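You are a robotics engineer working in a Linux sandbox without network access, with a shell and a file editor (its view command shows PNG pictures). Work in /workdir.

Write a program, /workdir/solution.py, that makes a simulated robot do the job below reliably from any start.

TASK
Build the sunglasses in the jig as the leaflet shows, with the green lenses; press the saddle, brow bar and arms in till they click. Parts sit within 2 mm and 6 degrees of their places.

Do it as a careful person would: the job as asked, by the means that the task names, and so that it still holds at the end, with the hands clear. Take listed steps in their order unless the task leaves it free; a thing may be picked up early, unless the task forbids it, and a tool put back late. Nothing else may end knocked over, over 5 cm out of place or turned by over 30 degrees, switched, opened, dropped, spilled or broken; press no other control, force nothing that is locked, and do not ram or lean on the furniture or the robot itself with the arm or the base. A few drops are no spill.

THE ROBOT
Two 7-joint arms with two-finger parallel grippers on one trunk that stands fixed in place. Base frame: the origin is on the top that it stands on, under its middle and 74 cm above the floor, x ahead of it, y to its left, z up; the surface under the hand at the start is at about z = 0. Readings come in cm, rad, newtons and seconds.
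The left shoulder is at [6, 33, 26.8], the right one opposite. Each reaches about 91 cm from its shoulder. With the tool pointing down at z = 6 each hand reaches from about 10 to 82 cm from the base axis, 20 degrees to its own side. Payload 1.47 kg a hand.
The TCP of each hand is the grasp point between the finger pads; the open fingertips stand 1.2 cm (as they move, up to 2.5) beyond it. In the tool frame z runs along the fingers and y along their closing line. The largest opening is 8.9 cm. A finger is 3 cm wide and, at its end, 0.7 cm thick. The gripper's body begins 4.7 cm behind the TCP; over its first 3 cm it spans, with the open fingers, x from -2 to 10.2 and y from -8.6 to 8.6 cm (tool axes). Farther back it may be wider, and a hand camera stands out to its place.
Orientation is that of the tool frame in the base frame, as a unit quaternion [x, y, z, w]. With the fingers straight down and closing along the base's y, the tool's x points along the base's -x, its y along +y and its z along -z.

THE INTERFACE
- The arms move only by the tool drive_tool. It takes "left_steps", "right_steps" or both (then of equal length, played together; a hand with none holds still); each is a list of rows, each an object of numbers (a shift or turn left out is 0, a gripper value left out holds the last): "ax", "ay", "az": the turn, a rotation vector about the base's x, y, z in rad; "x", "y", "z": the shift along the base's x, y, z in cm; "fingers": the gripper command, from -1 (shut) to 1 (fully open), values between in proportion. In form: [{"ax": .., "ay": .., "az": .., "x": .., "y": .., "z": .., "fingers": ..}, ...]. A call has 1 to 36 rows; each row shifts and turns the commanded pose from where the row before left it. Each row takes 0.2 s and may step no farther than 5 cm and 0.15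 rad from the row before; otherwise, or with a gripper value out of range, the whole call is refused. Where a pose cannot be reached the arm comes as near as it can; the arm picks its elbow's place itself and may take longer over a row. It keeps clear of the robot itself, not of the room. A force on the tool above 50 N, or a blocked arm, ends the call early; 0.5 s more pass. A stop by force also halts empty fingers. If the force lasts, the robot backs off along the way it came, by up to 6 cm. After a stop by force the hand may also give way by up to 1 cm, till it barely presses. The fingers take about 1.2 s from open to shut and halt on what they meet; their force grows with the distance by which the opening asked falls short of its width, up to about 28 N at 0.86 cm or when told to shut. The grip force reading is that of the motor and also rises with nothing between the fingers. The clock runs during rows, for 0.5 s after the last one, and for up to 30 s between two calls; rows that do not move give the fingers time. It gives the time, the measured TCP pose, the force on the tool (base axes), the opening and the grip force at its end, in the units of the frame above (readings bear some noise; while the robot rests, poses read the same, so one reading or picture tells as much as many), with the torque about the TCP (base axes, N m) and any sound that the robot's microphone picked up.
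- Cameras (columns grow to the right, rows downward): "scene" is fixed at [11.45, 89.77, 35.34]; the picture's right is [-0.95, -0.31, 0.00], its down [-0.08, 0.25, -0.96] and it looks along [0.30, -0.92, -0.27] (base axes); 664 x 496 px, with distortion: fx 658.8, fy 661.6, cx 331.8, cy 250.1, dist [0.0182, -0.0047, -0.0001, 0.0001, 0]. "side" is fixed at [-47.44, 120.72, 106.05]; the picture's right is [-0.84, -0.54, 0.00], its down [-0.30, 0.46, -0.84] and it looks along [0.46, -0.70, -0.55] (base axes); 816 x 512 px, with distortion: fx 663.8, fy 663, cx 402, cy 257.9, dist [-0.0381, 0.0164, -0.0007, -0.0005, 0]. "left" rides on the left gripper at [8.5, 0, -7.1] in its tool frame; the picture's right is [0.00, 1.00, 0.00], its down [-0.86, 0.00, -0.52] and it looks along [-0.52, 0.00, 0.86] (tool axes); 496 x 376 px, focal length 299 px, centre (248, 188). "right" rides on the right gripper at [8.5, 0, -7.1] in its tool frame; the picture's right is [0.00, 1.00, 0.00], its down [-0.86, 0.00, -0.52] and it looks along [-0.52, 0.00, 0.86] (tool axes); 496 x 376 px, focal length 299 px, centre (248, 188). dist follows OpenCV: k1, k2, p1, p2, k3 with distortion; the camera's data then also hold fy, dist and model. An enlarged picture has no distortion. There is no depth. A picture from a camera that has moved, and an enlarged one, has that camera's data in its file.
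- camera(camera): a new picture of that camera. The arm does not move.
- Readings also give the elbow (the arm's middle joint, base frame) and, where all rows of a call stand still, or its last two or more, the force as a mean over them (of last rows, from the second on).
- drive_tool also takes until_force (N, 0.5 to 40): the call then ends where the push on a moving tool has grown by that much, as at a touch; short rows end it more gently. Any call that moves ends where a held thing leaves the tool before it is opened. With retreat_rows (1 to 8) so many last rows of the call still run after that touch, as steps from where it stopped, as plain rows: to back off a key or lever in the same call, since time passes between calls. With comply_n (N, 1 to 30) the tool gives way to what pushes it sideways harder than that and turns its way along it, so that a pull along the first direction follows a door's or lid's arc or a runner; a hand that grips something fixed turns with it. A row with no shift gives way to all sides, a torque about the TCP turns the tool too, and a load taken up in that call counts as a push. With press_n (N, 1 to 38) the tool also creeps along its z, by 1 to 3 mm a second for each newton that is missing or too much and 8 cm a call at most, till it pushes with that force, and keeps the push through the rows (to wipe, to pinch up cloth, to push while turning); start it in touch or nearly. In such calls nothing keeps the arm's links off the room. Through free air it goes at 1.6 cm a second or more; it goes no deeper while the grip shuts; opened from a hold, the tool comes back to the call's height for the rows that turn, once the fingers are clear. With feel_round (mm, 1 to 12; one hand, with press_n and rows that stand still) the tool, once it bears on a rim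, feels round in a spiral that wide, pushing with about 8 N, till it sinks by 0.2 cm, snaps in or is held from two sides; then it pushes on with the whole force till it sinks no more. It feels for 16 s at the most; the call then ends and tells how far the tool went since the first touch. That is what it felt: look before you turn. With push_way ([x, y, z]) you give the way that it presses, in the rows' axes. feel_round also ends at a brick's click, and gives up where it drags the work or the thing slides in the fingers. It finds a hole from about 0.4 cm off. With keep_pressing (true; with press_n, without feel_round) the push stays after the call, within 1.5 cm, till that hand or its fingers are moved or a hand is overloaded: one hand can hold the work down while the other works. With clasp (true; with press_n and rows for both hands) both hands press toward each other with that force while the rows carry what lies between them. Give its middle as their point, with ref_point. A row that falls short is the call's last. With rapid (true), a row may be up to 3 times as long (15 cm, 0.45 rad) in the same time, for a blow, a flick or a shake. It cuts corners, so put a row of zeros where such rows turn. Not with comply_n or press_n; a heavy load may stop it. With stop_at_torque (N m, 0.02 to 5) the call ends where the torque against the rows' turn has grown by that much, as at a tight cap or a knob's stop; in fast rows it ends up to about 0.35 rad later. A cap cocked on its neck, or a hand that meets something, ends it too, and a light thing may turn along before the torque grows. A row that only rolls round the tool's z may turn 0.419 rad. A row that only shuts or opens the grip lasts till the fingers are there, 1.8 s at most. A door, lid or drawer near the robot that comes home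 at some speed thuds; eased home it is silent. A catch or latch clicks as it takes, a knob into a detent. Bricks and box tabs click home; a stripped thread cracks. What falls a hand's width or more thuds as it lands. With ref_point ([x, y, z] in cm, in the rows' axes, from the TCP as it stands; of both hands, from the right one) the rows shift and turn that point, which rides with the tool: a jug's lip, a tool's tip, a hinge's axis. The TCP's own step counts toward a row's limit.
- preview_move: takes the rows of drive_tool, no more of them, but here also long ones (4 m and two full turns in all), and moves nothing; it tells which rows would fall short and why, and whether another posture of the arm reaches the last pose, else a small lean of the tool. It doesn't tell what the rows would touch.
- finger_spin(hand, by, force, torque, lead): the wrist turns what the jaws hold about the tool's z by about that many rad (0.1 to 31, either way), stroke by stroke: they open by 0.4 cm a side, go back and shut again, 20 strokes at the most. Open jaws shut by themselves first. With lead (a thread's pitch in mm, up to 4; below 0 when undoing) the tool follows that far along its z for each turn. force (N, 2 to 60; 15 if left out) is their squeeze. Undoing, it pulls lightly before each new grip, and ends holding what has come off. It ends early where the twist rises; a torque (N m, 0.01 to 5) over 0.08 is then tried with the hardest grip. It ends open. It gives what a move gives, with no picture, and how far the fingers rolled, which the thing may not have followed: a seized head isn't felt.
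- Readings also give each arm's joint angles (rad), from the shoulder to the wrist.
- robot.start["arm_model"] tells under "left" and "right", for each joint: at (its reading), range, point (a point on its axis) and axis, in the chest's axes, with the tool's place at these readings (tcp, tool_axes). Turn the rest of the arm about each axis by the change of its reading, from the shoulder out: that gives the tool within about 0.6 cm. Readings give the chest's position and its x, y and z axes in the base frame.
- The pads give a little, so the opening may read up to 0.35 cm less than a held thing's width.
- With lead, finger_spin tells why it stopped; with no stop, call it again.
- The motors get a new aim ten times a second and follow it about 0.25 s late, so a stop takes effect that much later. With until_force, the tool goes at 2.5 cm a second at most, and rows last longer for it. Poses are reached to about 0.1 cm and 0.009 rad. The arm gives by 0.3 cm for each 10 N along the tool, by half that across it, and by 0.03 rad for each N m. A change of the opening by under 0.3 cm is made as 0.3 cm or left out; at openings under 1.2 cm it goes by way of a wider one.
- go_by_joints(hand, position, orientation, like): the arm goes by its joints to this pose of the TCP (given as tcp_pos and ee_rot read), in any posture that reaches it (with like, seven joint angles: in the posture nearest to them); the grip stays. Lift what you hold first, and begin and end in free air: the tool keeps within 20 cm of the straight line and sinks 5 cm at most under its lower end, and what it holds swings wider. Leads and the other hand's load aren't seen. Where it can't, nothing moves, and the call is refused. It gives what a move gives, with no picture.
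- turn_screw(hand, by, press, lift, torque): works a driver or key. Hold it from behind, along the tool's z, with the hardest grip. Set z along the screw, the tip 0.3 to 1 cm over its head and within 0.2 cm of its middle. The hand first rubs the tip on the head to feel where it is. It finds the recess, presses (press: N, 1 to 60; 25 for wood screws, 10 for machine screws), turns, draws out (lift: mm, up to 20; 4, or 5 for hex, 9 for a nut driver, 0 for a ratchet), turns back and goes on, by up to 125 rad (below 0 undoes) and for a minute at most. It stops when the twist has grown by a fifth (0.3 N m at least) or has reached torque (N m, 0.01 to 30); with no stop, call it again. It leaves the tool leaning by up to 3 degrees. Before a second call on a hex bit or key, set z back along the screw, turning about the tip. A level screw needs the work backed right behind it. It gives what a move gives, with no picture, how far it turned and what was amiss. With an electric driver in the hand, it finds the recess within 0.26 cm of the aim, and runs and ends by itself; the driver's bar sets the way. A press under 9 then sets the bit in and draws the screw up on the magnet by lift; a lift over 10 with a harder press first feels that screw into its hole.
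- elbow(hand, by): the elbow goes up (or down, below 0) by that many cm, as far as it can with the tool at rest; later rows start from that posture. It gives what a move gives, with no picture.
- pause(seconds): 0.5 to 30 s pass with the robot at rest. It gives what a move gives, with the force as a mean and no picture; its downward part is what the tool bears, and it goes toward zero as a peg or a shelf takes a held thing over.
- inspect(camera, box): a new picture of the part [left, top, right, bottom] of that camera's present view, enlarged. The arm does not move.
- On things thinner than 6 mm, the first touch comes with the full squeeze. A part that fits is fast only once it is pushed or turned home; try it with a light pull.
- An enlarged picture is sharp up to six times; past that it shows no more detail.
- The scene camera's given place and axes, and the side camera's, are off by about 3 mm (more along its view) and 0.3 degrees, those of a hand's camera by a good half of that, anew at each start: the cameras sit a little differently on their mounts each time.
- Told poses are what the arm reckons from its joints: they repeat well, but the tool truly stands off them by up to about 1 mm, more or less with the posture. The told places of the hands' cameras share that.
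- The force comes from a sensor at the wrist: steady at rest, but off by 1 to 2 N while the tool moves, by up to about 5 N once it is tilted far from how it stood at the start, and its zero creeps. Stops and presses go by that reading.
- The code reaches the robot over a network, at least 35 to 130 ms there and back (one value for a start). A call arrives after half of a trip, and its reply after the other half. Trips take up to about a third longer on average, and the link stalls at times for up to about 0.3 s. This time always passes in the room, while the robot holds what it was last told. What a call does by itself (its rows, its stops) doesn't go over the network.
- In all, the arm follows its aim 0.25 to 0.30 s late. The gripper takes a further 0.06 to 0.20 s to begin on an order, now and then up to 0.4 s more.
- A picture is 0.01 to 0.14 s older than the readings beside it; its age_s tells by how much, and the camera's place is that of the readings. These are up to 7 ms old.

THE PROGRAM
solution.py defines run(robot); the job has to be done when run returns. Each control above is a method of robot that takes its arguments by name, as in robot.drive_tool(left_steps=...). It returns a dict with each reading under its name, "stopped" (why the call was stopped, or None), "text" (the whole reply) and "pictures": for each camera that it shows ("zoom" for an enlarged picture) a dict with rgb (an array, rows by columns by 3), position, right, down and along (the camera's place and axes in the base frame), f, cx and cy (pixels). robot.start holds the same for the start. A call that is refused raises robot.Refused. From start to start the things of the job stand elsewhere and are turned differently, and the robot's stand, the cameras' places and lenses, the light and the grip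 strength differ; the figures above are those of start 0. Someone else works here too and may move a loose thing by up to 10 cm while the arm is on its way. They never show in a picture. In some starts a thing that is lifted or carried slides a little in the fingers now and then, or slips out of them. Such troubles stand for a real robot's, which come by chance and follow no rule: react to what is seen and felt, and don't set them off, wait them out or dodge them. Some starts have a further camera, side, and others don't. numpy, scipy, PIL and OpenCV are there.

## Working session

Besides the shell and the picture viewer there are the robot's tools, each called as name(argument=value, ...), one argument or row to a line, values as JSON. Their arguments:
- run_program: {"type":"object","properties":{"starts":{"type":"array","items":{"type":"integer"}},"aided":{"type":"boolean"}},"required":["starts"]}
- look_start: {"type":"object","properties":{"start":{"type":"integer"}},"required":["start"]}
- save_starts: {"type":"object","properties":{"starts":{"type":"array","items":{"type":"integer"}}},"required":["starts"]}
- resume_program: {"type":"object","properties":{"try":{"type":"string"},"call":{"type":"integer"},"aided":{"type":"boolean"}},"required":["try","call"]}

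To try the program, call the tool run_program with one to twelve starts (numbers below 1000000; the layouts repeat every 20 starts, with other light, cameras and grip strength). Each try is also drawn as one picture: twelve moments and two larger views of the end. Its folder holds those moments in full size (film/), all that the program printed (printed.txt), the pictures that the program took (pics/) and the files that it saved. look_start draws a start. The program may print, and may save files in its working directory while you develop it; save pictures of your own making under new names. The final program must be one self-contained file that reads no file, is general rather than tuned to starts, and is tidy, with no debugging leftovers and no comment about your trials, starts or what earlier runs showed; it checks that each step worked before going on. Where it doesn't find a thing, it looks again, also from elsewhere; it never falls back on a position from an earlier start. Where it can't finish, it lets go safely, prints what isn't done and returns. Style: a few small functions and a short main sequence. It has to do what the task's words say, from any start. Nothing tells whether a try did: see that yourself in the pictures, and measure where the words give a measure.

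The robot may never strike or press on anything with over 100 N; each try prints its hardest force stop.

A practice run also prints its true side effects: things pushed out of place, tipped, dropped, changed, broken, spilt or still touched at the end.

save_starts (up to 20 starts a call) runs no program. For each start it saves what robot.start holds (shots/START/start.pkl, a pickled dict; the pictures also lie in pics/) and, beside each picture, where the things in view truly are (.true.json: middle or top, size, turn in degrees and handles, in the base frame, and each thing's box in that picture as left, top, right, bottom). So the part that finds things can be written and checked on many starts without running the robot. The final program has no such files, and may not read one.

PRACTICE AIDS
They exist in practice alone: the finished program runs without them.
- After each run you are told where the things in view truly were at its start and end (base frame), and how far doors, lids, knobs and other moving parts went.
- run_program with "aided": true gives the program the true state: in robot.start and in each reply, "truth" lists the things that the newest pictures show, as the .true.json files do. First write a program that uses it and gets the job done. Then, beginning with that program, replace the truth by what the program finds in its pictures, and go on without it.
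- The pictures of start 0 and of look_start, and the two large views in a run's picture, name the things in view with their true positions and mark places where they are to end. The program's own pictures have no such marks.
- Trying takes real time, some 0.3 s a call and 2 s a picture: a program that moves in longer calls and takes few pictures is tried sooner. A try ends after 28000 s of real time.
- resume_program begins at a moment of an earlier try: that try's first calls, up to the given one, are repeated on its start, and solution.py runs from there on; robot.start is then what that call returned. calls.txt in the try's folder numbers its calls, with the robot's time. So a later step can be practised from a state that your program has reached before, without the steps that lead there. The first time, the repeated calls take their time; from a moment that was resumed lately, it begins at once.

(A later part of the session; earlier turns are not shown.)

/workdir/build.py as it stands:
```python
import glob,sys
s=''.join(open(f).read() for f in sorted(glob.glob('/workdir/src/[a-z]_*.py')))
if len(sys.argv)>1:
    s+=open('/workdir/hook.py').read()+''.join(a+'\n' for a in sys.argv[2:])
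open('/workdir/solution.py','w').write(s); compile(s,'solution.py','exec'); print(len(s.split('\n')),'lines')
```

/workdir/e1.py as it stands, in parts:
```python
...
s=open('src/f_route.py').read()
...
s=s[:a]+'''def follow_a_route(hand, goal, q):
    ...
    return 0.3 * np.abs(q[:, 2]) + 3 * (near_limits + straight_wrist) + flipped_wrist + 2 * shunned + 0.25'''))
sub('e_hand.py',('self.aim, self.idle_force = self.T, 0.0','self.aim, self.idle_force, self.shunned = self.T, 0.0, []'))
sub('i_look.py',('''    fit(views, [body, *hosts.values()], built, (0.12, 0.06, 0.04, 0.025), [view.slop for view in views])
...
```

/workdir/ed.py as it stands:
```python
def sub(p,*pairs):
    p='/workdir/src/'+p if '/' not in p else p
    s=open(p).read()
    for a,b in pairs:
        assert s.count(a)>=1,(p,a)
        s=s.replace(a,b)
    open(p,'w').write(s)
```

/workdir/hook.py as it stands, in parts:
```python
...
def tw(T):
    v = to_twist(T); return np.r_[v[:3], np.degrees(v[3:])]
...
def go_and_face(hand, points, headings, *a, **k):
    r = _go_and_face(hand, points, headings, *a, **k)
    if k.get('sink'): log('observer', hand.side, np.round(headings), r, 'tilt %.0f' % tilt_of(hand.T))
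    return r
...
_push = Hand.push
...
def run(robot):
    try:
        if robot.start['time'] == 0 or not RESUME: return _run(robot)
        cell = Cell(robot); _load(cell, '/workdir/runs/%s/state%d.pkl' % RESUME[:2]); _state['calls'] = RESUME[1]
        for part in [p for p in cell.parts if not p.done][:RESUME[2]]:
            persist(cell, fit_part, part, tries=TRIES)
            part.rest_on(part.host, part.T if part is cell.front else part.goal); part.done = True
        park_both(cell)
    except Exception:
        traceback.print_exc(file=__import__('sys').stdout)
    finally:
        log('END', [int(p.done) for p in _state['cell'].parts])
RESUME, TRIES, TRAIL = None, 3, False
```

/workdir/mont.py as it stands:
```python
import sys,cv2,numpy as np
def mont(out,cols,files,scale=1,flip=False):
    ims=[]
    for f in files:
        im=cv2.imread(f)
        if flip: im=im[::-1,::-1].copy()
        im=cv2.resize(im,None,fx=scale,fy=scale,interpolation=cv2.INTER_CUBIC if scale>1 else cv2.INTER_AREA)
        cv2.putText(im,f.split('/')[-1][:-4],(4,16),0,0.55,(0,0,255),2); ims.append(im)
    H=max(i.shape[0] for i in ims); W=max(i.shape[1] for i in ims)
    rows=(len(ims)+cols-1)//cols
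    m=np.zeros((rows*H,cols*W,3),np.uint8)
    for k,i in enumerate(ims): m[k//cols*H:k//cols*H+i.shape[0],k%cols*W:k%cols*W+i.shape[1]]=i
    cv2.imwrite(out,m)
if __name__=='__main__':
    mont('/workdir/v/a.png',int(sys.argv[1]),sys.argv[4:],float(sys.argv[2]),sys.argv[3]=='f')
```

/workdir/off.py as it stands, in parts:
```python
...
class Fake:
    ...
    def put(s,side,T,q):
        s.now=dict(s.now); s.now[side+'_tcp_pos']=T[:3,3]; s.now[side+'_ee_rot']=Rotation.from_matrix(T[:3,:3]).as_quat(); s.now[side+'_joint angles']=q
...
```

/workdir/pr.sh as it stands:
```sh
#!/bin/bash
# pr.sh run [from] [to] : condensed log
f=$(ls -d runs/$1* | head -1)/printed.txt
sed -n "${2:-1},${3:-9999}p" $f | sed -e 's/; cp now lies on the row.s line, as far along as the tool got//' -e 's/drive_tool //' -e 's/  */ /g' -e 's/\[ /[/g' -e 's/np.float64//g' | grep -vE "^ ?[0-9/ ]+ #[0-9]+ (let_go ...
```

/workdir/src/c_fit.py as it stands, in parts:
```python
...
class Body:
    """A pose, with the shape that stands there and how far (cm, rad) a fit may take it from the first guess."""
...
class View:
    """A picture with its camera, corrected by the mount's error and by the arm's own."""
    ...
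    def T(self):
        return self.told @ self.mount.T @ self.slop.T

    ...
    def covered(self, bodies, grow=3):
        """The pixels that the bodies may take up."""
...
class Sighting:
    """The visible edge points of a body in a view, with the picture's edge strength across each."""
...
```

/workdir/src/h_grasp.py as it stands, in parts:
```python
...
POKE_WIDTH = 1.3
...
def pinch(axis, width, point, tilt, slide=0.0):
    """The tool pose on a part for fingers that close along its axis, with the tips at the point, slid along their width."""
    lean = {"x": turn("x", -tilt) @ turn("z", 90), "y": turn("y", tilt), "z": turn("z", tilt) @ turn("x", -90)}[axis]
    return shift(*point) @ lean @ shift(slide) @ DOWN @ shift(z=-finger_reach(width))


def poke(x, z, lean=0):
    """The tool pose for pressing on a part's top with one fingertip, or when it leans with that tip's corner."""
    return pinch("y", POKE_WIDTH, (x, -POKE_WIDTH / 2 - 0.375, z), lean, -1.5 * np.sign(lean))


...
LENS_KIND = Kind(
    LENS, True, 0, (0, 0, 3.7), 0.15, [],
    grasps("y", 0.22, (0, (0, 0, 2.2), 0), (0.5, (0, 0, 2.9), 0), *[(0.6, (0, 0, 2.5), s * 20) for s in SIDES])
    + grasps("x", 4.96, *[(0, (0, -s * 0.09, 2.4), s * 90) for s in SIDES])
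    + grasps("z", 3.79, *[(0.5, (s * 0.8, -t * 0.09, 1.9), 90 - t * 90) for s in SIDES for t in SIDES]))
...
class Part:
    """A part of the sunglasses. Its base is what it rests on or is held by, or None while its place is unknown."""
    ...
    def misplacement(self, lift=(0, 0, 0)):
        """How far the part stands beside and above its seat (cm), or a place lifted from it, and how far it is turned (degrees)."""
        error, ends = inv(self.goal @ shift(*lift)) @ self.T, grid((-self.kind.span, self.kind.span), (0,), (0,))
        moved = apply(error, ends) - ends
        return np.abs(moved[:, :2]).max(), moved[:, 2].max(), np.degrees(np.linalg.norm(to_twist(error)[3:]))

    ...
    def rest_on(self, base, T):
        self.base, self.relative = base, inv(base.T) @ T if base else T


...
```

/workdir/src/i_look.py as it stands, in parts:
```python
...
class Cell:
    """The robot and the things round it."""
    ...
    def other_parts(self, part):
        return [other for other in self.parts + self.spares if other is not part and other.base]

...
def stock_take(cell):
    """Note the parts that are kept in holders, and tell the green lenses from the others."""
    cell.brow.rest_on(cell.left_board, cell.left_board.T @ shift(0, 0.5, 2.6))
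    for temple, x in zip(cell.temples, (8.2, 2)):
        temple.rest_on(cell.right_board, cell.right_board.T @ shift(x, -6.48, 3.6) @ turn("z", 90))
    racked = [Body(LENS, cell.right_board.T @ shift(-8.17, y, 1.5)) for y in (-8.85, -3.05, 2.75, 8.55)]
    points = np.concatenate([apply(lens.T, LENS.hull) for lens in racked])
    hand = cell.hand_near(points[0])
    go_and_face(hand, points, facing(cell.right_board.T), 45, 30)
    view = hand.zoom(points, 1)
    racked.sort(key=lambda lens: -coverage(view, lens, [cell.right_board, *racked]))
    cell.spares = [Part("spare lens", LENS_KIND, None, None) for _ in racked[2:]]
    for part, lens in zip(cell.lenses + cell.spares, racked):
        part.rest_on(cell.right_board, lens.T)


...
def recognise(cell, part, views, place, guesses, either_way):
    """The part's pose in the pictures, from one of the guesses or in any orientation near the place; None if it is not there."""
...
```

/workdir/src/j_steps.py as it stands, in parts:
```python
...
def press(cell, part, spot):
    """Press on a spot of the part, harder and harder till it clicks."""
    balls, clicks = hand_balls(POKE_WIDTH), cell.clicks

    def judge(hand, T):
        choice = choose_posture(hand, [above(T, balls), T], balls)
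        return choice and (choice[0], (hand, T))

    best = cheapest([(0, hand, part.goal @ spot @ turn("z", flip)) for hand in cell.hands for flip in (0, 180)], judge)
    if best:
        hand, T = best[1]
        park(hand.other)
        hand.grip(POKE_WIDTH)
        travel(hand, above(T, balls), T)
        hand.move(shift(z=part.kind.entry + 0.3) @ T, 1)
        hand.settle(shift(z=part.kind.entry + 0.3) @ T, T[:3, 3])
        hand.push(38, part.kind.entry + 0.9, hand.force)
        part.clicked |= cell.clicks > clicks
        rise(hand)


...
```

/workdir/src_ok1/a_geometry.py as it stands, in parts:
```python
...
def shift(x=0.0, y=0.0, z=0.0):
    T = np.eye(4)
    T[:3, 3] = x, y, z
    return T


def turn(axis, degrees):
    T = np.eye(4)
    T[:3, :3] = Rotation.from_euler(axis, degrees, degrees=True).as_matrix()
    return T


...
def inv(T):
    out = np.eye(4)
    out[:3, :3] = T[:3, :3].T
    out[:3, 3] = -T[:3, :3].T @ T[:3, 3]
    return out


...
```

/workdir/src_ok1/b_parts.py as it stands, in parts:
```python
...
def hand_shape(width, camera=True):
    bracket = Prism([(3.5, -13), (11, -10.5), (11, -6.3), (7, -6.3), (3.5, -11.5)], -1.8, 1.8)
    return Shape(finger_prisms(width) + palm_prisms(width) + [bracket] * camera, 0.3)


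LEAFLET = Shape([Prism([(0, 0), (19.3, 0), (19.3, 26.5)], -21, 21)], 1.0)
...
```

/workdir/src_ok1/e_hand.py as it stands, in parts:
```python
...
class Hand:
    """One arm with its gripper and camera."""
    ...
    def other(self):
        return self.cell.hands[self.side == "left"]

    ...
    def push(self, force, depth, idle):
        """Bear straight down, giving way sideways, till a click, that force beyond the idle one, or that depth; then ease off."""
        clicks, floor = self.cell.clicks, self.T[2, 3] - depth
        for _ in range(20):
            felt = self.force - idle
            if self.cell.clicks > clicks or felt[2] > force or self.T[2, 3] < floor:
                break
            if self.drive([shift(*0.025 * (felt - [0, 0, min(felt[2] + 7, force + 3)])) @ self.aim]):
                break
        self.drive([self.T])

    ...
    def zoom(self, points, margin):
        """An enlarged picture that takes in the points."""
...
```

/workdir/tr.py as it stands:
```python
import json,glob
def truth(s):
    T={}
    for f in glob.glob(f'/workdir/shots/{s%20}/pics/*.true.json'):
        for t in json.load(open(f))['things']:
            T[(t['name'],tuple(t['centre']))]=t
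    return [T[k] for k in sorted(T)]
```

```bash
cd /workdir && for r in 141 144 155 156; do W=150 ./pr.sh 040_start$r | grep -A14 "heard" | grep "meas.*\(bar\|saddle\)" | sed 's/moved.*vs/vs/'; done; grep -A14 "#220 .*heard" runs/040_start155/printed.txt | cut -c1-120; python mont.py 2 0.5 n runs/040_start156/d04[28]_arm.jpg runs/040_start155/d04[06]_arm.jpg
```

```text
 280/ 272 #198 meas d026_saddle [0.75] vs seat [-0.01 0.01 0.03 0.15 -0.04 2.76] jig [0.03 0.01 0.02 0.08] 0.6
 355/ 339 #254 meas d032_bar [0.74] vs seat [0. -0.01 0.06 -0.45 -0. -0.18] jig [-0.03 0.04 -0.01 -0. ] 0.65/
 362/ 376 #270 meas d032_bar [0.73] vs seat [-0.01 -0.01 0.06 -0.59 0.02 -0.02] jig [-0. 0.03 -0.07 0.06] 0.6
 391/ 379 #278 meas d034_bar [0.76] vs seat [-0.01 -0.05 -0.02 -0.8 -0.09 0.15] jig [-0. 0. -0.01 -0.1 ] 0.6
 293/ 306 #203 meas d028_saddle [0.76] vs seat [-0. -0.01 0.02 0.74 0.17 3.43] jig [-0.03 0.02 -0.06 -0. ] 0.61/
 372/ 384 #272 meas d036_bar [0.78] vs seat [0.01 -0.01 0.02 -0.1 -0.03 0. ] jig [0. 0. 0.01 -0.08] 0.69/110 
  305/ 308 #220   >> drive_tool {} heard: snap [29.69  5.56  8.17] [-4.3 -8.4 29.6]
  308/ 310 #221   push 13 fz max 29.1 last 1.7 lat max 9.7 moved [ 0.73  0.14 -0.74]
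[[-0.1   0.    0.2   0.   -0.01 -0.12]
 [ 0.   -0.2   0.    0.01  0.   -0.32]
 [-0.1  -0.1   2.1   0.02  0.01 -0.36]
 [-0.2  -0.2   6.3   0.04  0.03 -0.43]
 [ 0.2  -1.4   8.8   0.07  0.03 -0.45]
 [ 1.3  -0.9  10.6   0.23  0.04 -0.51]
 [ 1.9  -1.1  12.1   0.38  0.07 -0.56]
 [ 2.1  -1.2  13.6   0.47  0.09 -0.63]
 [ 2.5   0.5  14.3   0.56  0.08 -0.67]
 [ 3.4   0.9  15.6   0.66  0.13 -0.72]
 [ 4.9   1.4  16.7   0.88  0.19 -0.83]
 [-4.4  -8.6  29.1   0.79  0.13 -0.81]
 [-1.3  -0.4   1.7   0.73  0.14 -0.74]]
```

View /workdir/v/a.png

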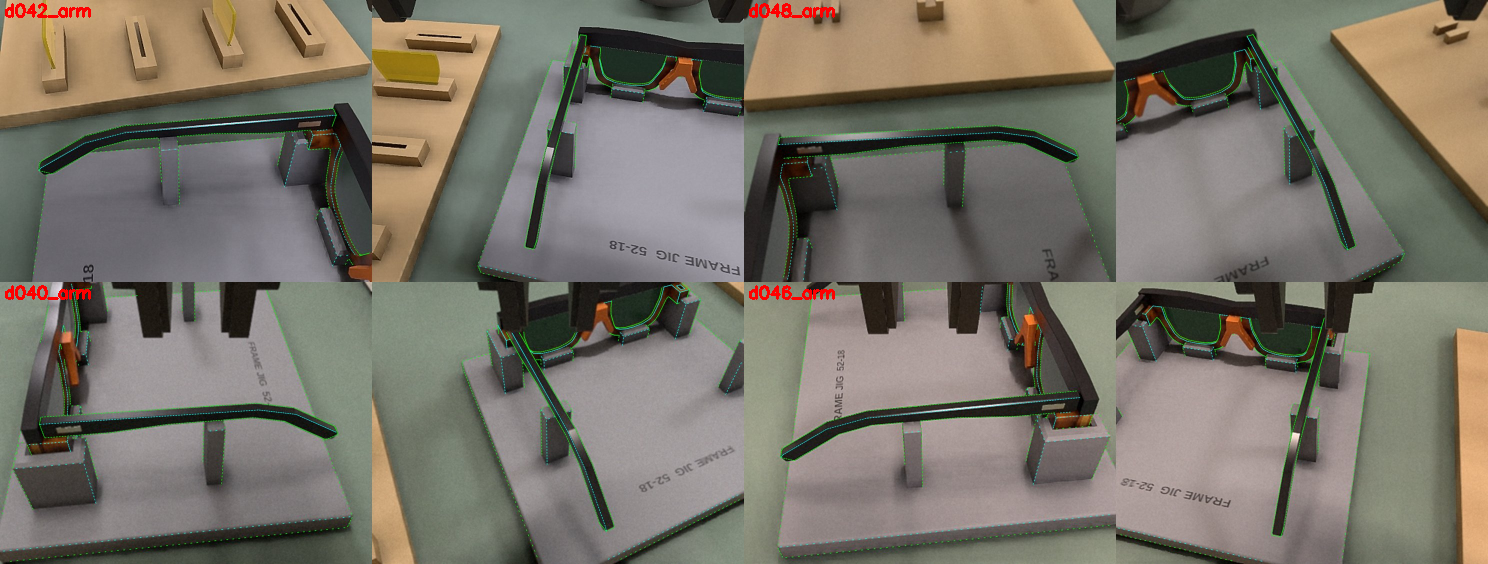

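```bash
cd /workdir && W=170 ./pr.sh 040_start155 | sed -n '/===== nose/,/===== brow/p' | grep -v "^\[\|^ \[" | cut -c1-170; cat > x_press.txt <<'E'
def _push3(s, force, depth, idle):
    if force < 10: return _push(s, force, depth, idle)
    c = s.cell; P = c.saddle.hull
    go_and_face(s.other, P, [90, 270], 25, 20)
    T0, drive, ims = s.T, s.drive, []
    def d(*a, **k):
        r = drive(*a, **k); print(s.force - idle, tw(s.T @ inv(T0))[3:], s.T[:3, 3] - T0[:3, 3], s.width, c.now[s.side + '_grasp_force'])
        ims.append(s.other.zoom(P + [0, 0, 1], 1).rgb[::-1, ::-1, ::-1]); return r
    s.drive = d
    try: _push(s, force, depth, idle)
    finally: del s.drive
    cv2.imwrite('press.png', np.hstack([ims[k] for k in (2, len(ims) - 4, len(ims) - 2)]))
Hand.push = _push3
E
ls runs/040_start155/state*
```

```text
 206/ 218 #145 ===== nose saddle state 145
 218/ 225 #153 seen d021_saddle [0.86] (array([32.4 , 19.57, 0.69]), 'low 0.06', array([0. , 0.01, -0.01, -0.18, 0.08, 0.3 ]))
 218/ 227 #153 left grasp 16 w2.58 open 3.28 tilt 0
 227/ 232 #157 coverage 0.99 d022_ready
 230/ 234 #159 width 2.59
 233/ 237 #161 hand_over nose saddle
 233/ 237 #161 plan_hand_over nose saddle
 233/ 237 #161 ('grasp 6 w1.02', array([35. , 5.87, 15.19]), array([-0. , -0.77, -0.64]), array([-0. , 0.77, -0.64]))
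 240/ 244 #166 seen d023_saddle [0.77] (array([34.99, 3.29, 15.34]), 'low 13.91', array([-0. , 0.13, 0.16, 0.47, 0.05, -0.09]))
 242/ 247 #169 seen d024_saddle [0.82] (array([34.99, 3.36, 15.31]), 'low 13.88', array([0. , -0.01, -0.07, 0.16, 0.07, -0.07]))
 247/ 250 #171 width 1.03
 266/ 267 #178 observer left [90. 270.] 276 tilt 40
 266/ 268 #180 meas d025_saddle [0.77] moved [0. 0.03 0.01 -0.02 0. 0.21] vs seat [-0.06 0.79 6.54 -0.16 -0.16 -0.04] jig [0.01 0.02 -0.05 -0.04] 0.65/124 0.60/401 | 0.63
 269/ 272 #184 meas d026_saddle [0.81] moved [0.02 -0.02 -0.02 0.11 -0.08 -0.05] vs seat [0.01 0.7 0.97 0.02 -0.19 -0.08] jig [0.01 -0.03 0.01 0.08] 0.65/107 0.76/20 | 0.
 271/ 273 #185 settle 0 [0.01 -0.03 -0.05]
 271/ 274 #186 >> {'until_force': 3} stopped in row 4 (right hand): FORCE [32.41 5.56 7.4 ] [0. -0.6 0.5]
 277/ 281 #192 push 6 fz max 6.0 last 0.5 lat max 1.7 moved [-0.03 -0.02 -0.15]
 277/ 283 #194 meas d027_saddle [0.77] moved [-0.02 0. -0. -1.44 -0.06 -0.09] vs seat [-0. 0.01 0.21 -1.37 0.18 -0.04] jig [-0. -0.01 0.04 0.03] 0.63/96 0.77/28 | 0.60/20
 280/ 285 #197 press nose saddle
 296/ 294 #208 settle 4 -0.02274061757671575
 305/ 308 #220 >> {} heard: snap [29.69 5.56 8.17] [-4.3 -8.4 29.6]
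 308/ 310 #221 push 13 fz max 29.1 last 1.7 lat max 9.7 moved [0.73 0.14 -0.74]
 319/ 318 #228 meas d028_saddle [0.77] moved [0.03 0.03 -0.16 1.47 -0.02 1.9 ] vs seat [-0.01 0. 0.04 -0.03 0.18 1.85] jig [-0.02 0.02 -0. 0.01] 0.62/4 0.74/46 | 0.80/103
 319/ 318 #228 ===== brow bar state 228
runs/040_start155/state108.pkl
runs/040_start155/state145.pkl
runs/040_start155/state228.pkl
runs/040_start155/state278.pkl
runs/040_start155/state332.pkl
runs/040_start155/state36.pkl
runs/040_start155/state74.pkl
```

```bash
cd /workdir && python - <<'E'
s=open('/workdir/hook.py').read()
s=s.replace("        for part in [p for p in cell.parts if not p.done][:RESUME[2]]:","        if INSTEAD:\n            for h in cell.hands: h.aim = h.T\n            return INSTEAD(cell)\n        for part in [p for p in cell.parts if not p.done][:RESUME[2]]:")
s=s.replace("RESUME, TRIES, TRAIL = None, 3, False","RESUME, TRIES, TRAIL, INSTEAD = None, 3, False, None")
open('/workdir/hook.py','w').write(s)
E
cat >> x_press.txt <<'E'
RESUME=('040_start155',145,1)
def INSTEAD(c):
    c.saddle.rest_on(c.front, shift(z=0.2) @ c.saddle.goal)
    press(c, c.saddle, c.saddle.kind.presses[0])
E
python build.py dev "$(cat x_press.txt)"
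```

```text
1755 lines
```

resume_program(
  try="040_start155",
  call=197,
)

```text
start 155: the program ran to its end; ended at 314 s after 38 calls; force stops 0; side effects: none; picture: runs/041_start155/film.png
truly, at the start (base frame, cm): frame front middle [30.3, 37.9, 3.1], turned -96.0 degrees; green lens middle [28.1, -15.5, 3.4], turned -86.0 degrees; green lens middle [39.6, -14.7, 3.4], turned -86.0 degrees; nose saddle middle [32.4, 19.6, 0.6], turned 54.0 degrees; brow bar middle [36.0, 34.4, 2.9], turned -93.0 degrees; temple arm middle [37.4, -25.0, 3.2], turned -86.0 degrees; temple arm middle [37.9, -31.2, 3.2], turned -86.0 degrees; yellow lens middle [33.9, -15.1, 3.4], turned -86.0 degrees; yellow lens middle [45.4, -14.3, 3.4], turned -86.0 degrees; left sunglasses parts board middle [35.5, 34.5, 2.1], turned -93.0 degrees; frame jig middle [35.9, 5.5, 2.9], turned -90.0 degrees; right sunglasses parts board middle [37.4, -23.0, 2.1], turned -86.0 degrees; sunglasses leaflet middle [62.9, 5.5, 13.3], turned -90.0 degrees
truly, at the end (base frame, cm): frame front middle [30.5, 5.5, 3.7], turned -90.0 degrees; green lens middle [29.9, 9.0, 4.1], turned 90.0 degrees; green lens middle [29.9, 2.1, 4.1], turned -90.0 degrees; nose saddle middle [30.2, 5.5, 4.2], turned -88.0 degrees; brow bar middle [36.0, 34.4, 2.9], turned -93.0 degrees; temple arm middle [37.4, -25.0, 3.2], turned -86.0 degrees; temple arm middle [37.8, -31.2, 3.2], turned -86.0 degrees; frame jig middle [35.9, 5.5, 2.9], turned -90.0 degrees; left sunglasses parts board middle [35.5, 34.5, 2.1], turned -93.0 degrees; sunglasses leaflet middle [62.9, 5.5, 13.3], turned -90.0 degrees; right sunglasses parts board middle [37.4, -23.0, 2.1], turned -86.0 degrees
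  280/ 218 #145  press nose saddle
  293/ 225 #152   settle 0 0.0047819213108120096
[ 0.2  0.2 -0.3] [0. 0. 0.] [ 0.03  0.   -0.21] 1.32 0.1
[0.  0.  0.5] [0. 0. 0.] [ 0.02 -0.03 -0.4 ] 1.32 0.1
[-0.5 -1.1  3.7] [ 0.15 -0.15 -0.05] [ 0.04 -0.03 -0.44] 1.27 0.0
[ 0. -1.  6.] [ 0.15 -0.31 -0.1 ] [ 0.12 -0.01 -0.47] 1.32 0.0
[ 0.1 -1.5  7.6] [ 0.23 -0.39 -0.12] [ 0.17 -0.01 -0.49] 1.32 0.1
[ 1.1 -1.5 10.4] [ 0.33 -0.49 -0.07] [ 0.24  0.01 -0.55] 1.37 0.1
[ 1.3  0.3 11.7] [ 0.59 -0.59 -0.02] [ 0.29  0.01 -0.58] 1.37 1.2
[ 2.  -0.8 13.8] [ 0.51 -0.77 -0.24] [ 0.43  0.02 -0.64] 1.39 0.9
[ 2.7  0.3 15.1] [ 0.77 -0.87 -0.19] [ 0.62  0.08 -0.71] 1.44 1.3
[ 3.4  0.5 15.2] [ 0.77 -0.98 -0.4 ] [ 0.72  0.08 -0.77] 1.44 2.6
[ 4.6  1.2 16.1] [ 0.85 -0.9  -0.37] [ 0.9   0.18 -0.91] 1.51 2.8
[ 3.4 -0.7 20.8] [ 0.75 -1.21 -0.21] [ 1.    0.23 -0.98] 1.44 12.4
  309/ 253 #179   >> drive_tool {} heard: snap [29.76  5.5   8.1 ] [ 1.4  0.4 22.1]
[ 1.3  0.2 21.2] [ 0.44 -0.9  -0.11] [ 0.84  0.13 -0.92] 0.96 0.2
  311/ 255 #181   >> drive_tool {} stopped in row 1 (right hand): the held thing left the tool; cp is now the measured one [29.79  5.44  8.16] [-0.7 -0.6  2.9]
[-0.8 -0.8  2. ] [ 0.59 -1.    0.19] [ 0.87  0.07 -0.86] 1.01 0.0
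  314/ 256 #183  END [1, 1, 1, 0, 0, 0, 0]
```

View /workdir/runs/041_start155/press.png

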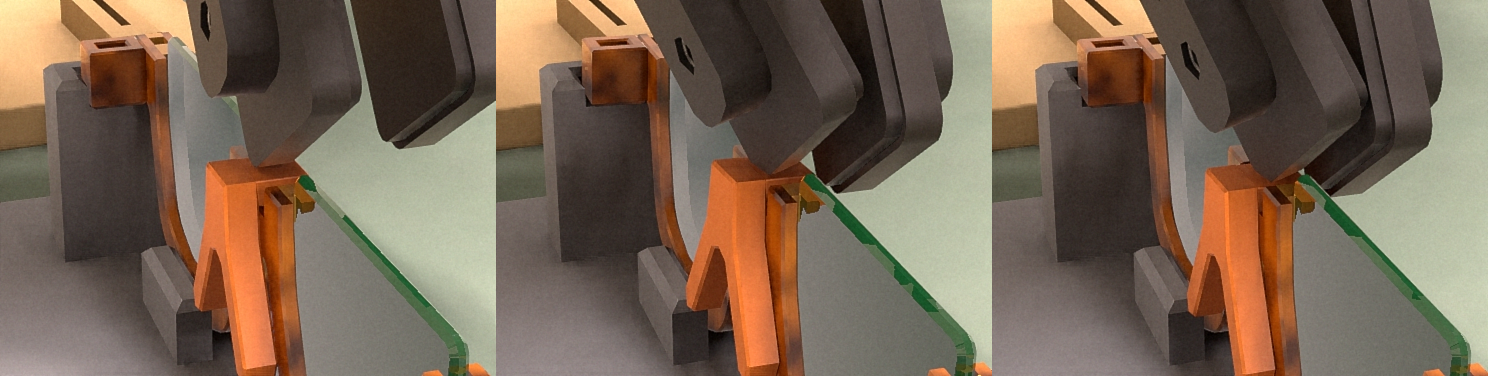

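```bash
cd /workdir && python - <<'E'
from ed import sub
sub('e_hand.py',
('''        """Bear straight down, giving way sideways, till a click, that force beyond the idle one, or that depth; then ease off."""
        clicks, floor = self.cell.clicks, self.T[2, 3] - depth
        for _ in range(20):
            felt = self.force - idle
            if self.cell.clicks > clicks or felt[2] > force or self.T[2, 3] < floor:
                break
            if self.drive([shift(*0.025 * (felt - [0, 0, min(felt[2] + 7, force + 3)])) @ self.aim]):
                break
''','''        """Bear straight down till a click, that force beyond the idle one, or that depth; then ease off."""
        clicks, start = self.cell.clicks, self.T[:3, 3]
        for _ in range(20):
            felt, moved = self.force - idle, self.T[:3, 3] - start
            step = 0.025 * (felt - [0, 0, min(felt[2] + 7, force + 3)]) - moved * [0.6, 0.6, 0]
            if self.cell.clicks > clicks or felt[2] > force or moved[2] < -depth or self.drive([shift(*step) @ self.aim]):
                break
'''))
sub('h_grasp.py',
('''    """The tool pose for pressing on a part's top with one fingertip, or when it leans with that tip's corner."""
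    return pinch("y", POKE_WIDTH, (x, -POKE_WIDTH / 2 - 0.375, z), lean, -1.5 * np.sign(lean))''',
'''    """The tool pose for pressing on a part's top with one fingertip, or its corner, at a slant that keeps it from folding in."""
    return shift(x, 0, z) @ turn("x", 12) @ pinch("y", POKE_WIDTH, (0, -POKE_WIDTH / 2 - 0.15, 0), lean, -1.5 * np.sign(lean))'''))
sub('j_steps.py',("hand.push(38, part","hand.push(40, part"))
s=open('/workdir/x_press.txt').read()
s=s.replace("    press(c, c.saddle, c.saddle.kind.presses[0])\n","    press(c, c.saddle, c.saddle.kind.presses[0])\n    press(c, c.saddle, c.saddle.kind.presses[1])\n")
s=s.replace("tw(s.T @ inv(T0))[3:], ","")
open('/workdir/x_press.txt','w').write(s)
E
python build.py dev "$(cat x_press.txt)"
```

```text
1755 lines
```

resume_program(
  try="040_start155",
  call=197,
)

```text
start 155: the program ran to its end; ended at 347 s after 76 calls; force stops 0; side effects: none; picture: runs/042_start155/film.png
truly, at the start (base frame, cm): frame front middle [30.3, 37.9, 3.1], turned -96.0 degrees; green lens middle [28.1, -15.5, 3.4], turned -86.0 degrees; green lens middle [39.6, -14.7, 3.4], turned -86.0 degrees; nose saddle middle [32.4, 19.6, 0.6], turned 54.0 degrees; brow bar middle [36.0, 34.4, 2.9], turned -93.0 degrees; temple arm middle [37.4, -25.0, 3.2], turned -86.0 degrees; temple arm middle [37.9, -31.2, 3.2], turned -86.0 degrees; yellow lens middle [33.9, -15.1, 3.4], turned -86.0 degrees; yellow lens middle [45.4, -14.3, 3.4], turned -86.0 degrees; left sunglasses parts board middle [35.5, 34.5, 2.1], turned -93.0 degrees; frame jig middle [35.9, 5.5, 2.9], turned -90.0 degrees; right sunglasses parts board middle [37.4, -23.0, 2.1], turned -86.0 degrees; sunglasses leaflet middle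 [62.9, 5.5, 13.3], turned -90.0 degrees
truly, at the end (base frame, cm): frame front middle [30.5, 5.5, 3.7], turned -90.0 degrees; green lens middle [29.9, 9.0, 4.1], turned 90.0 degrees; green lens middle [29.9, 2.1, 4.1], turned -90.0 degrees; nose saddle middle [30.2, 5.5, 4.2], turned -90.0 degrees; brow bar middle [36.0, 34.4, 2.9], turned -93.0 degrees; temple arm middle [37.4, -25.0, 3.2], turned -86.0 degrees; temple arm middle [37.8, -31.2, 3.2], turned -86.0 degrees; frame jig middle [35.9, 5.5, 2.9], turned -90.0 degrees; yellow lens middle [45.4, -14.3, 3.4], turned -86.0 degrees; right sunglasses parts board middle [37.4, -23.0, 2.1], turned -86.0 degrees; sunglasses leaflet middle [62.9, 5.5, 13.3], turned -90.0 degrees; left sunglasses parts board middle [35.5, 34.5, 2.1], turned -93.0 degrees
  280/   0 #145  press nose saddle
  290/   5 #150   settle 0 -0.015302768587737603
[0.1 0.1 0.3] [ 0.   -0.01 -0.21] 1.37 0.0
[0.1 0.1 0.2] [-0.02  0.02 -0.34] 1.37 0.0
[-0.4  0.3  3.2] [ 0.01 -0.05 -0.43] 1.37 0.3
[-0.8  0.7  7.2] [ 0.01 -0.07 -0.46] 1.37 0.3
[-0.7  0.5 10.3] [ 0.   -0.09 -0.47] 1.37 0.5
[-1.8  1.8 15.1] [ 0.03 -0.1  -0.5 ] 1.37 0.5
[-0.9  0.3 16.6] [ 0.01 -0.09 -0.51] 1.39 1.3
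[-1.7  1.4 21.7] [ 0.   -0.1  -0.53] 1.39 0.8
  304/  22 #170   >> drive_tool {} heard: snap [28.5   5.33  8.15] [-2.4  0.7 21.8]
[-1.8  0.6 21.9] [-0.05 -0.06 -0.61] 1.39 1.1
[-0.2  0.6  2.7] [-0.07 -0.07 -0.56] 1.37 0.3
  307/  25 #174  press nose saddle
  324/  34 #183   settle 0 0.017654363911251636
[ 0.  -0.1  0.2] [ 0.    0.   -0.22] 1.32 0.1
[ 0.1 -0.1  0. ] [ 0.   -0.02 -0.33] 1.32 0.1
[ 0.3 -0.1  0. ] [ 0.01  0.01 -0.55] 1.32 0.0
[-0.3 -1.1  3.6] [ 0.02  0.03 -0.6 ] 1.32 0.0
[-1.6 -1.3  7. ] [ 0.    0.03 -0.59] 1.32 0.0
[-1.3 -1.6 10.6] [-0.02  0.02 -0.61] 1.37 0.3
[-1.7 -2.6 13.3] [-0.03  0.03 -0.62] 1.37 0.9
[-1.3 -1.7 16.9] [-0.04  0.02 -0.63] 1.37 0.1
[-1.6 -2.6 19.2] [-0.05  0.02 -0.63] 1.37 1.5
[-2.5 -2.8 23.4] [-0.04  0.02 -0.64] 1.37 0.8
[-2.6 -2.3 27.2] [-0.02 -0.01 -0.66] 1.39 1.8
[-2.9 -3.1 29.8] [-0.02 -0.01 -0.67] 1.39 1.8
[-2.8 -3.9 33.5] [-0.05 -0.01 -0.68] 1.39 2.2
[-2.3 -3.  35.3] [-0.09 -0.02 -0.68] 1.39 2.5
[-3.2 -3.3 39.6] [-0.08 -0.02 -0.69] 1.44 2.1
[-3.5 -4.4 42. ] [-0.05 -0.03 -0.7 ] 1.44 2.4
[-0.4 -0.8  1.7] [-0.08 -0.04 -0.6 ] 1.32 0.1
  346/  64 #221  END [1, 1, 1, 0, 0, 0, 0]
```

```bash
cd /workdir && cat > rec.py <<'E'
"""load a recorded recognise() call"""
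from off import *
import off
_base=None
def load(f):
    d=pickle.load(open(f,'rb')); r=Fake(0); c=Cell(r); r.cell=c; r.hold={}
    things=[c.table,c.jig,c.left_board,c.right_board,*c.hands,*c.parts]
    for b,T in zip(things[:4],d['T']): b.T=T
    c.leaflet=Body(LEAFLET,d['T'][4]); c.right_wall,c.far_wall=d['walls']
    c.spares=[Part('spare lens',LENS_KIND,None,None) for _ in range(2)]
    for h,m,a,(T,q,w) in zip(c.hands,d['mounts'],d['aims'],d['hands']):
        h.mount.T=m; h.aim=a; r.put(h.side,T,q); r.now[h.side+'_width']=w
    c.now=r.now
    for p,(b,rel,cl,dn) in zip(c.parts+c.spares,d['parts']): p.base,p.relative,p.clicked,p.done=None if b is None else things[b],rel,cl,dn
    V=[]
    for v in d.get('views',[]):
        t=v['told']; pic=dict(rgb=cv2.imdecode(v['png'],1),f=v['f'],cx=v['centre'][0]+.5,cy=v['centre'][1]+.5,position=t[:3,3],right=t[:3,0],down=t[:3,1],along=t[:3,2])
        V.append(View(pic,Body(None,v['mount'],[.2]*3+[.003]*3),[Body(hand_shape(w,False),T) for w,T in v['hands']]))
    return c,c.parts[d['part']] if 'part' in d else None,V,d
def draw(view,bodies,blockers=(),k=1,mask=None):
    im=view.rgb[...,::-1].copy()
    if mask is not None: im[mask>0]=im[mask>0]*.4+np.array([255,0,255])*.6
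    im=cv2.resize(im,None,fx=k,fy=k,interpolation=cv2.INTER_CUBIC)
    for b in bodies:
        s=Sighting(view,b,(*bodies,*blockers),0.02)
        if not len(s.points): continue
        for uv,n,c in zip(s.uv,s.normal,s.contour):
            t=n[::-1]*[1,-1]; p=(uv+.5)*k-.5
            cv2.line(im,tuple(np.round((p-1.5*t)*16).astype(int)),tuple(np.round((p+1.5*t)*16).astype(int)),(0,255,0) if c else (255,255,0),1,cv2.LINE_AA,4)
    return im[::-1,::-1].copy()
def sheet(ims,cols,names=None,out='/workdir/v/a.png'):
    H=max(i.shape[0] for i in ims); W=max(i.shape[1] for i in ims)
    m=np.zeros(((len(ims)+cols-1)//cols*H,cols*W,3),np.uint8)
    for k,i in enumerate(ims):
        if names: cv2.putText(i,str(names[k]),(4,14),0,0.5,(0,0,255),2)
        m[k//cols*H:k//cols*H+i.shape[0],k%cols*W:k%cols*W+i.shape[1]]=i
    cv2.imwrite(out,m)
E
cat > t_dark.py <<'E'
from rec import *
for run in sorted(glob.glob('runs/040_*')):
    for f in sorted(glob.glob(run+'/r0*.pkl')):
        c,p,V,d=load(f)
        if p.shape.colour!='black' or p.held or p.misplacement()[0]>1: continue
        for v in V:
            g=cv2.GaussianBlur(v.rgb.astype(np.float32),(0,0),1).max(2)
            mine=cv2.erode(v.covered([p],0).astype(np.uint8),np.ones((5,5)))>0
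            mine&=~v.covered(v.hands)
            jig=v.covered([c.jig],0)&~v.covered([p,*c.other_parts(p),*v.hands],4)
            top=np.median(g[jig])
            print(f[5:],'top %3d'%top,'jig',(np.percentile(g[jig],[.3,1,3,10])/top).round(2),'part',(np.percentile(g[mine],[10,30,50,70,90])/top).round(2))
E
python t_dark.py; grep -h "meas" runs/0{39,40}_*/printed.txt | sed 's/  */ /g;s/\[ /[/g' | awk '{s=$0; sub(/.*moved \[/,"",s); split(s,a," "); if (a[1]^2+a[2]^2+a[3]^2>0.07) print $4,$5,a[1],a[2],a[3],a[4],a[5]}'
```

```text
040_start141/r032.pkl top 137 jig [0.25 0.29 0.32 0.44] part [0.2  0.21 0.24 0.36 0.51]
040_start141/r032.pkl top 143 jig [0.37 0.46 0.55 0.67] part [0.17 0.25 0.31 0.34 0.43]
040_start141/r038.pkl top 155 jig [0.14 0.2  0.31 0.45] part [0.17 0.24 0.53 1.06 1.16]
040_start141/r038.pkl top 185 jig [0.23 0.29 0.39 0.52] part [0.25 0.28 0.35 0.41 0.87]
040_start141/r044.pkl top 152 jig [0.27 0.37 0.46 0.6 ] part [0.22 0.27 0.39 1.02 1.1 ]
040_start141/r044.pkl top 154 jig [0.21 0.27 0.39 0.7 ] part [0.23 0.26 0.35 0.45 0.84]
040_start144/r032.pkl top 124 jig [0.19 0.24 0.27 0.41] part [0.18 0.19 0.28 0.34 0.83]
040_start144/r032.pkl top 117 jig [0.35 0.44 0.54 0.67] part [0.16 0.23 0.29 0.32 0.44]
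040_start144/r038.pkl top  91 jig [0.18 0.28 0.53 0.76] part [0.19 0.31 0.44 0.83 1.11]
040_start144/r038.pkl top 158 jig [0.21 0.26 0.36 0.57] part [0.22 0.24 0.3  0.37 0.59]
040_start144/r044.pkl top 149 jig [0.27 0.37 0.47 0.58] part [0.19 0.28 0.44 0.97 1.11]
040_start144/r044.pkl top 178 jig [0.22 0.3  0.39 0.62] part [0.25 0.29 0.38 0.44 0.87]
040_start155/r034.pkl top 127 jig [0.12 0.17 0.3  0.44] part [0.16 0.19 0.25 0.27 0.44]
040_start155/r034.pkl top 126 jig [0.25 0.36 0.48 0.68] part [0.4  0.47 0.56 0.68 1.11]
040_start155/r040.pkl top 132 jig [0.14 0.22 0.31 0.45] part [0.15 0.25 0.55 0.99 1.15]
040_start155/r040.pkl top 150 jig [0.21 0.27 0.37 0.53] part [0.24 0.27 0.34 0.4  0.81]
040_start155/r046.pkl top 153 jig [0.25 0.38 0.48 0.62] part [0.2  0.28 0.44 1.04 1.11]
040_start155/r046.pkl top 162 jig [0.2  0.27 0.39 0.7 ] part [0.24 0.27 0.35 0.44 0.83]
040_start156/r036.pkl top 146 jig [0.13 0.18 0.29 0.44] part [0.17 0.19 0.23 0.25 0.28]
040_start156/r036.pkl top 114 jig [0.31 0.39 0.52 0.7 ] part [0.3  0.32 0.35 0.44 0.56]
040_start156/r042.pkl top 113 jig [0.17 0.27 0.48 0.81] part [0.21 0.29 0.42 0.79 1.08]
040_start156/r042.pkl top 155 jig [0.21 0.26 0.37 0.71] part [0.21 0.25 0.33 0.47 0.86]
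040_start156/r048.pkl top  99 jig [0.15 0.25 0.38 0.68] part [0.15 0.29 0.63 1.02 1.16]
040_start156/r048.pkl top 138 jig [0.2  0.26 0.36 0.7 ] part [0.24 0.26 0.32 0.41 0.71]
meas d011_lens 0. -0.06 -0.49 0.12 0.48
>> drive_tool 294/ 279 #207 >> drive_tool
>> drive_tool 285/ 299 #205 >> drive_tool
meas d017_lens -0.02 -0. -0.45 0.05 -0.14
meas d042_arm -0.06 -0.17 -0.21 -1.92 0.12
```

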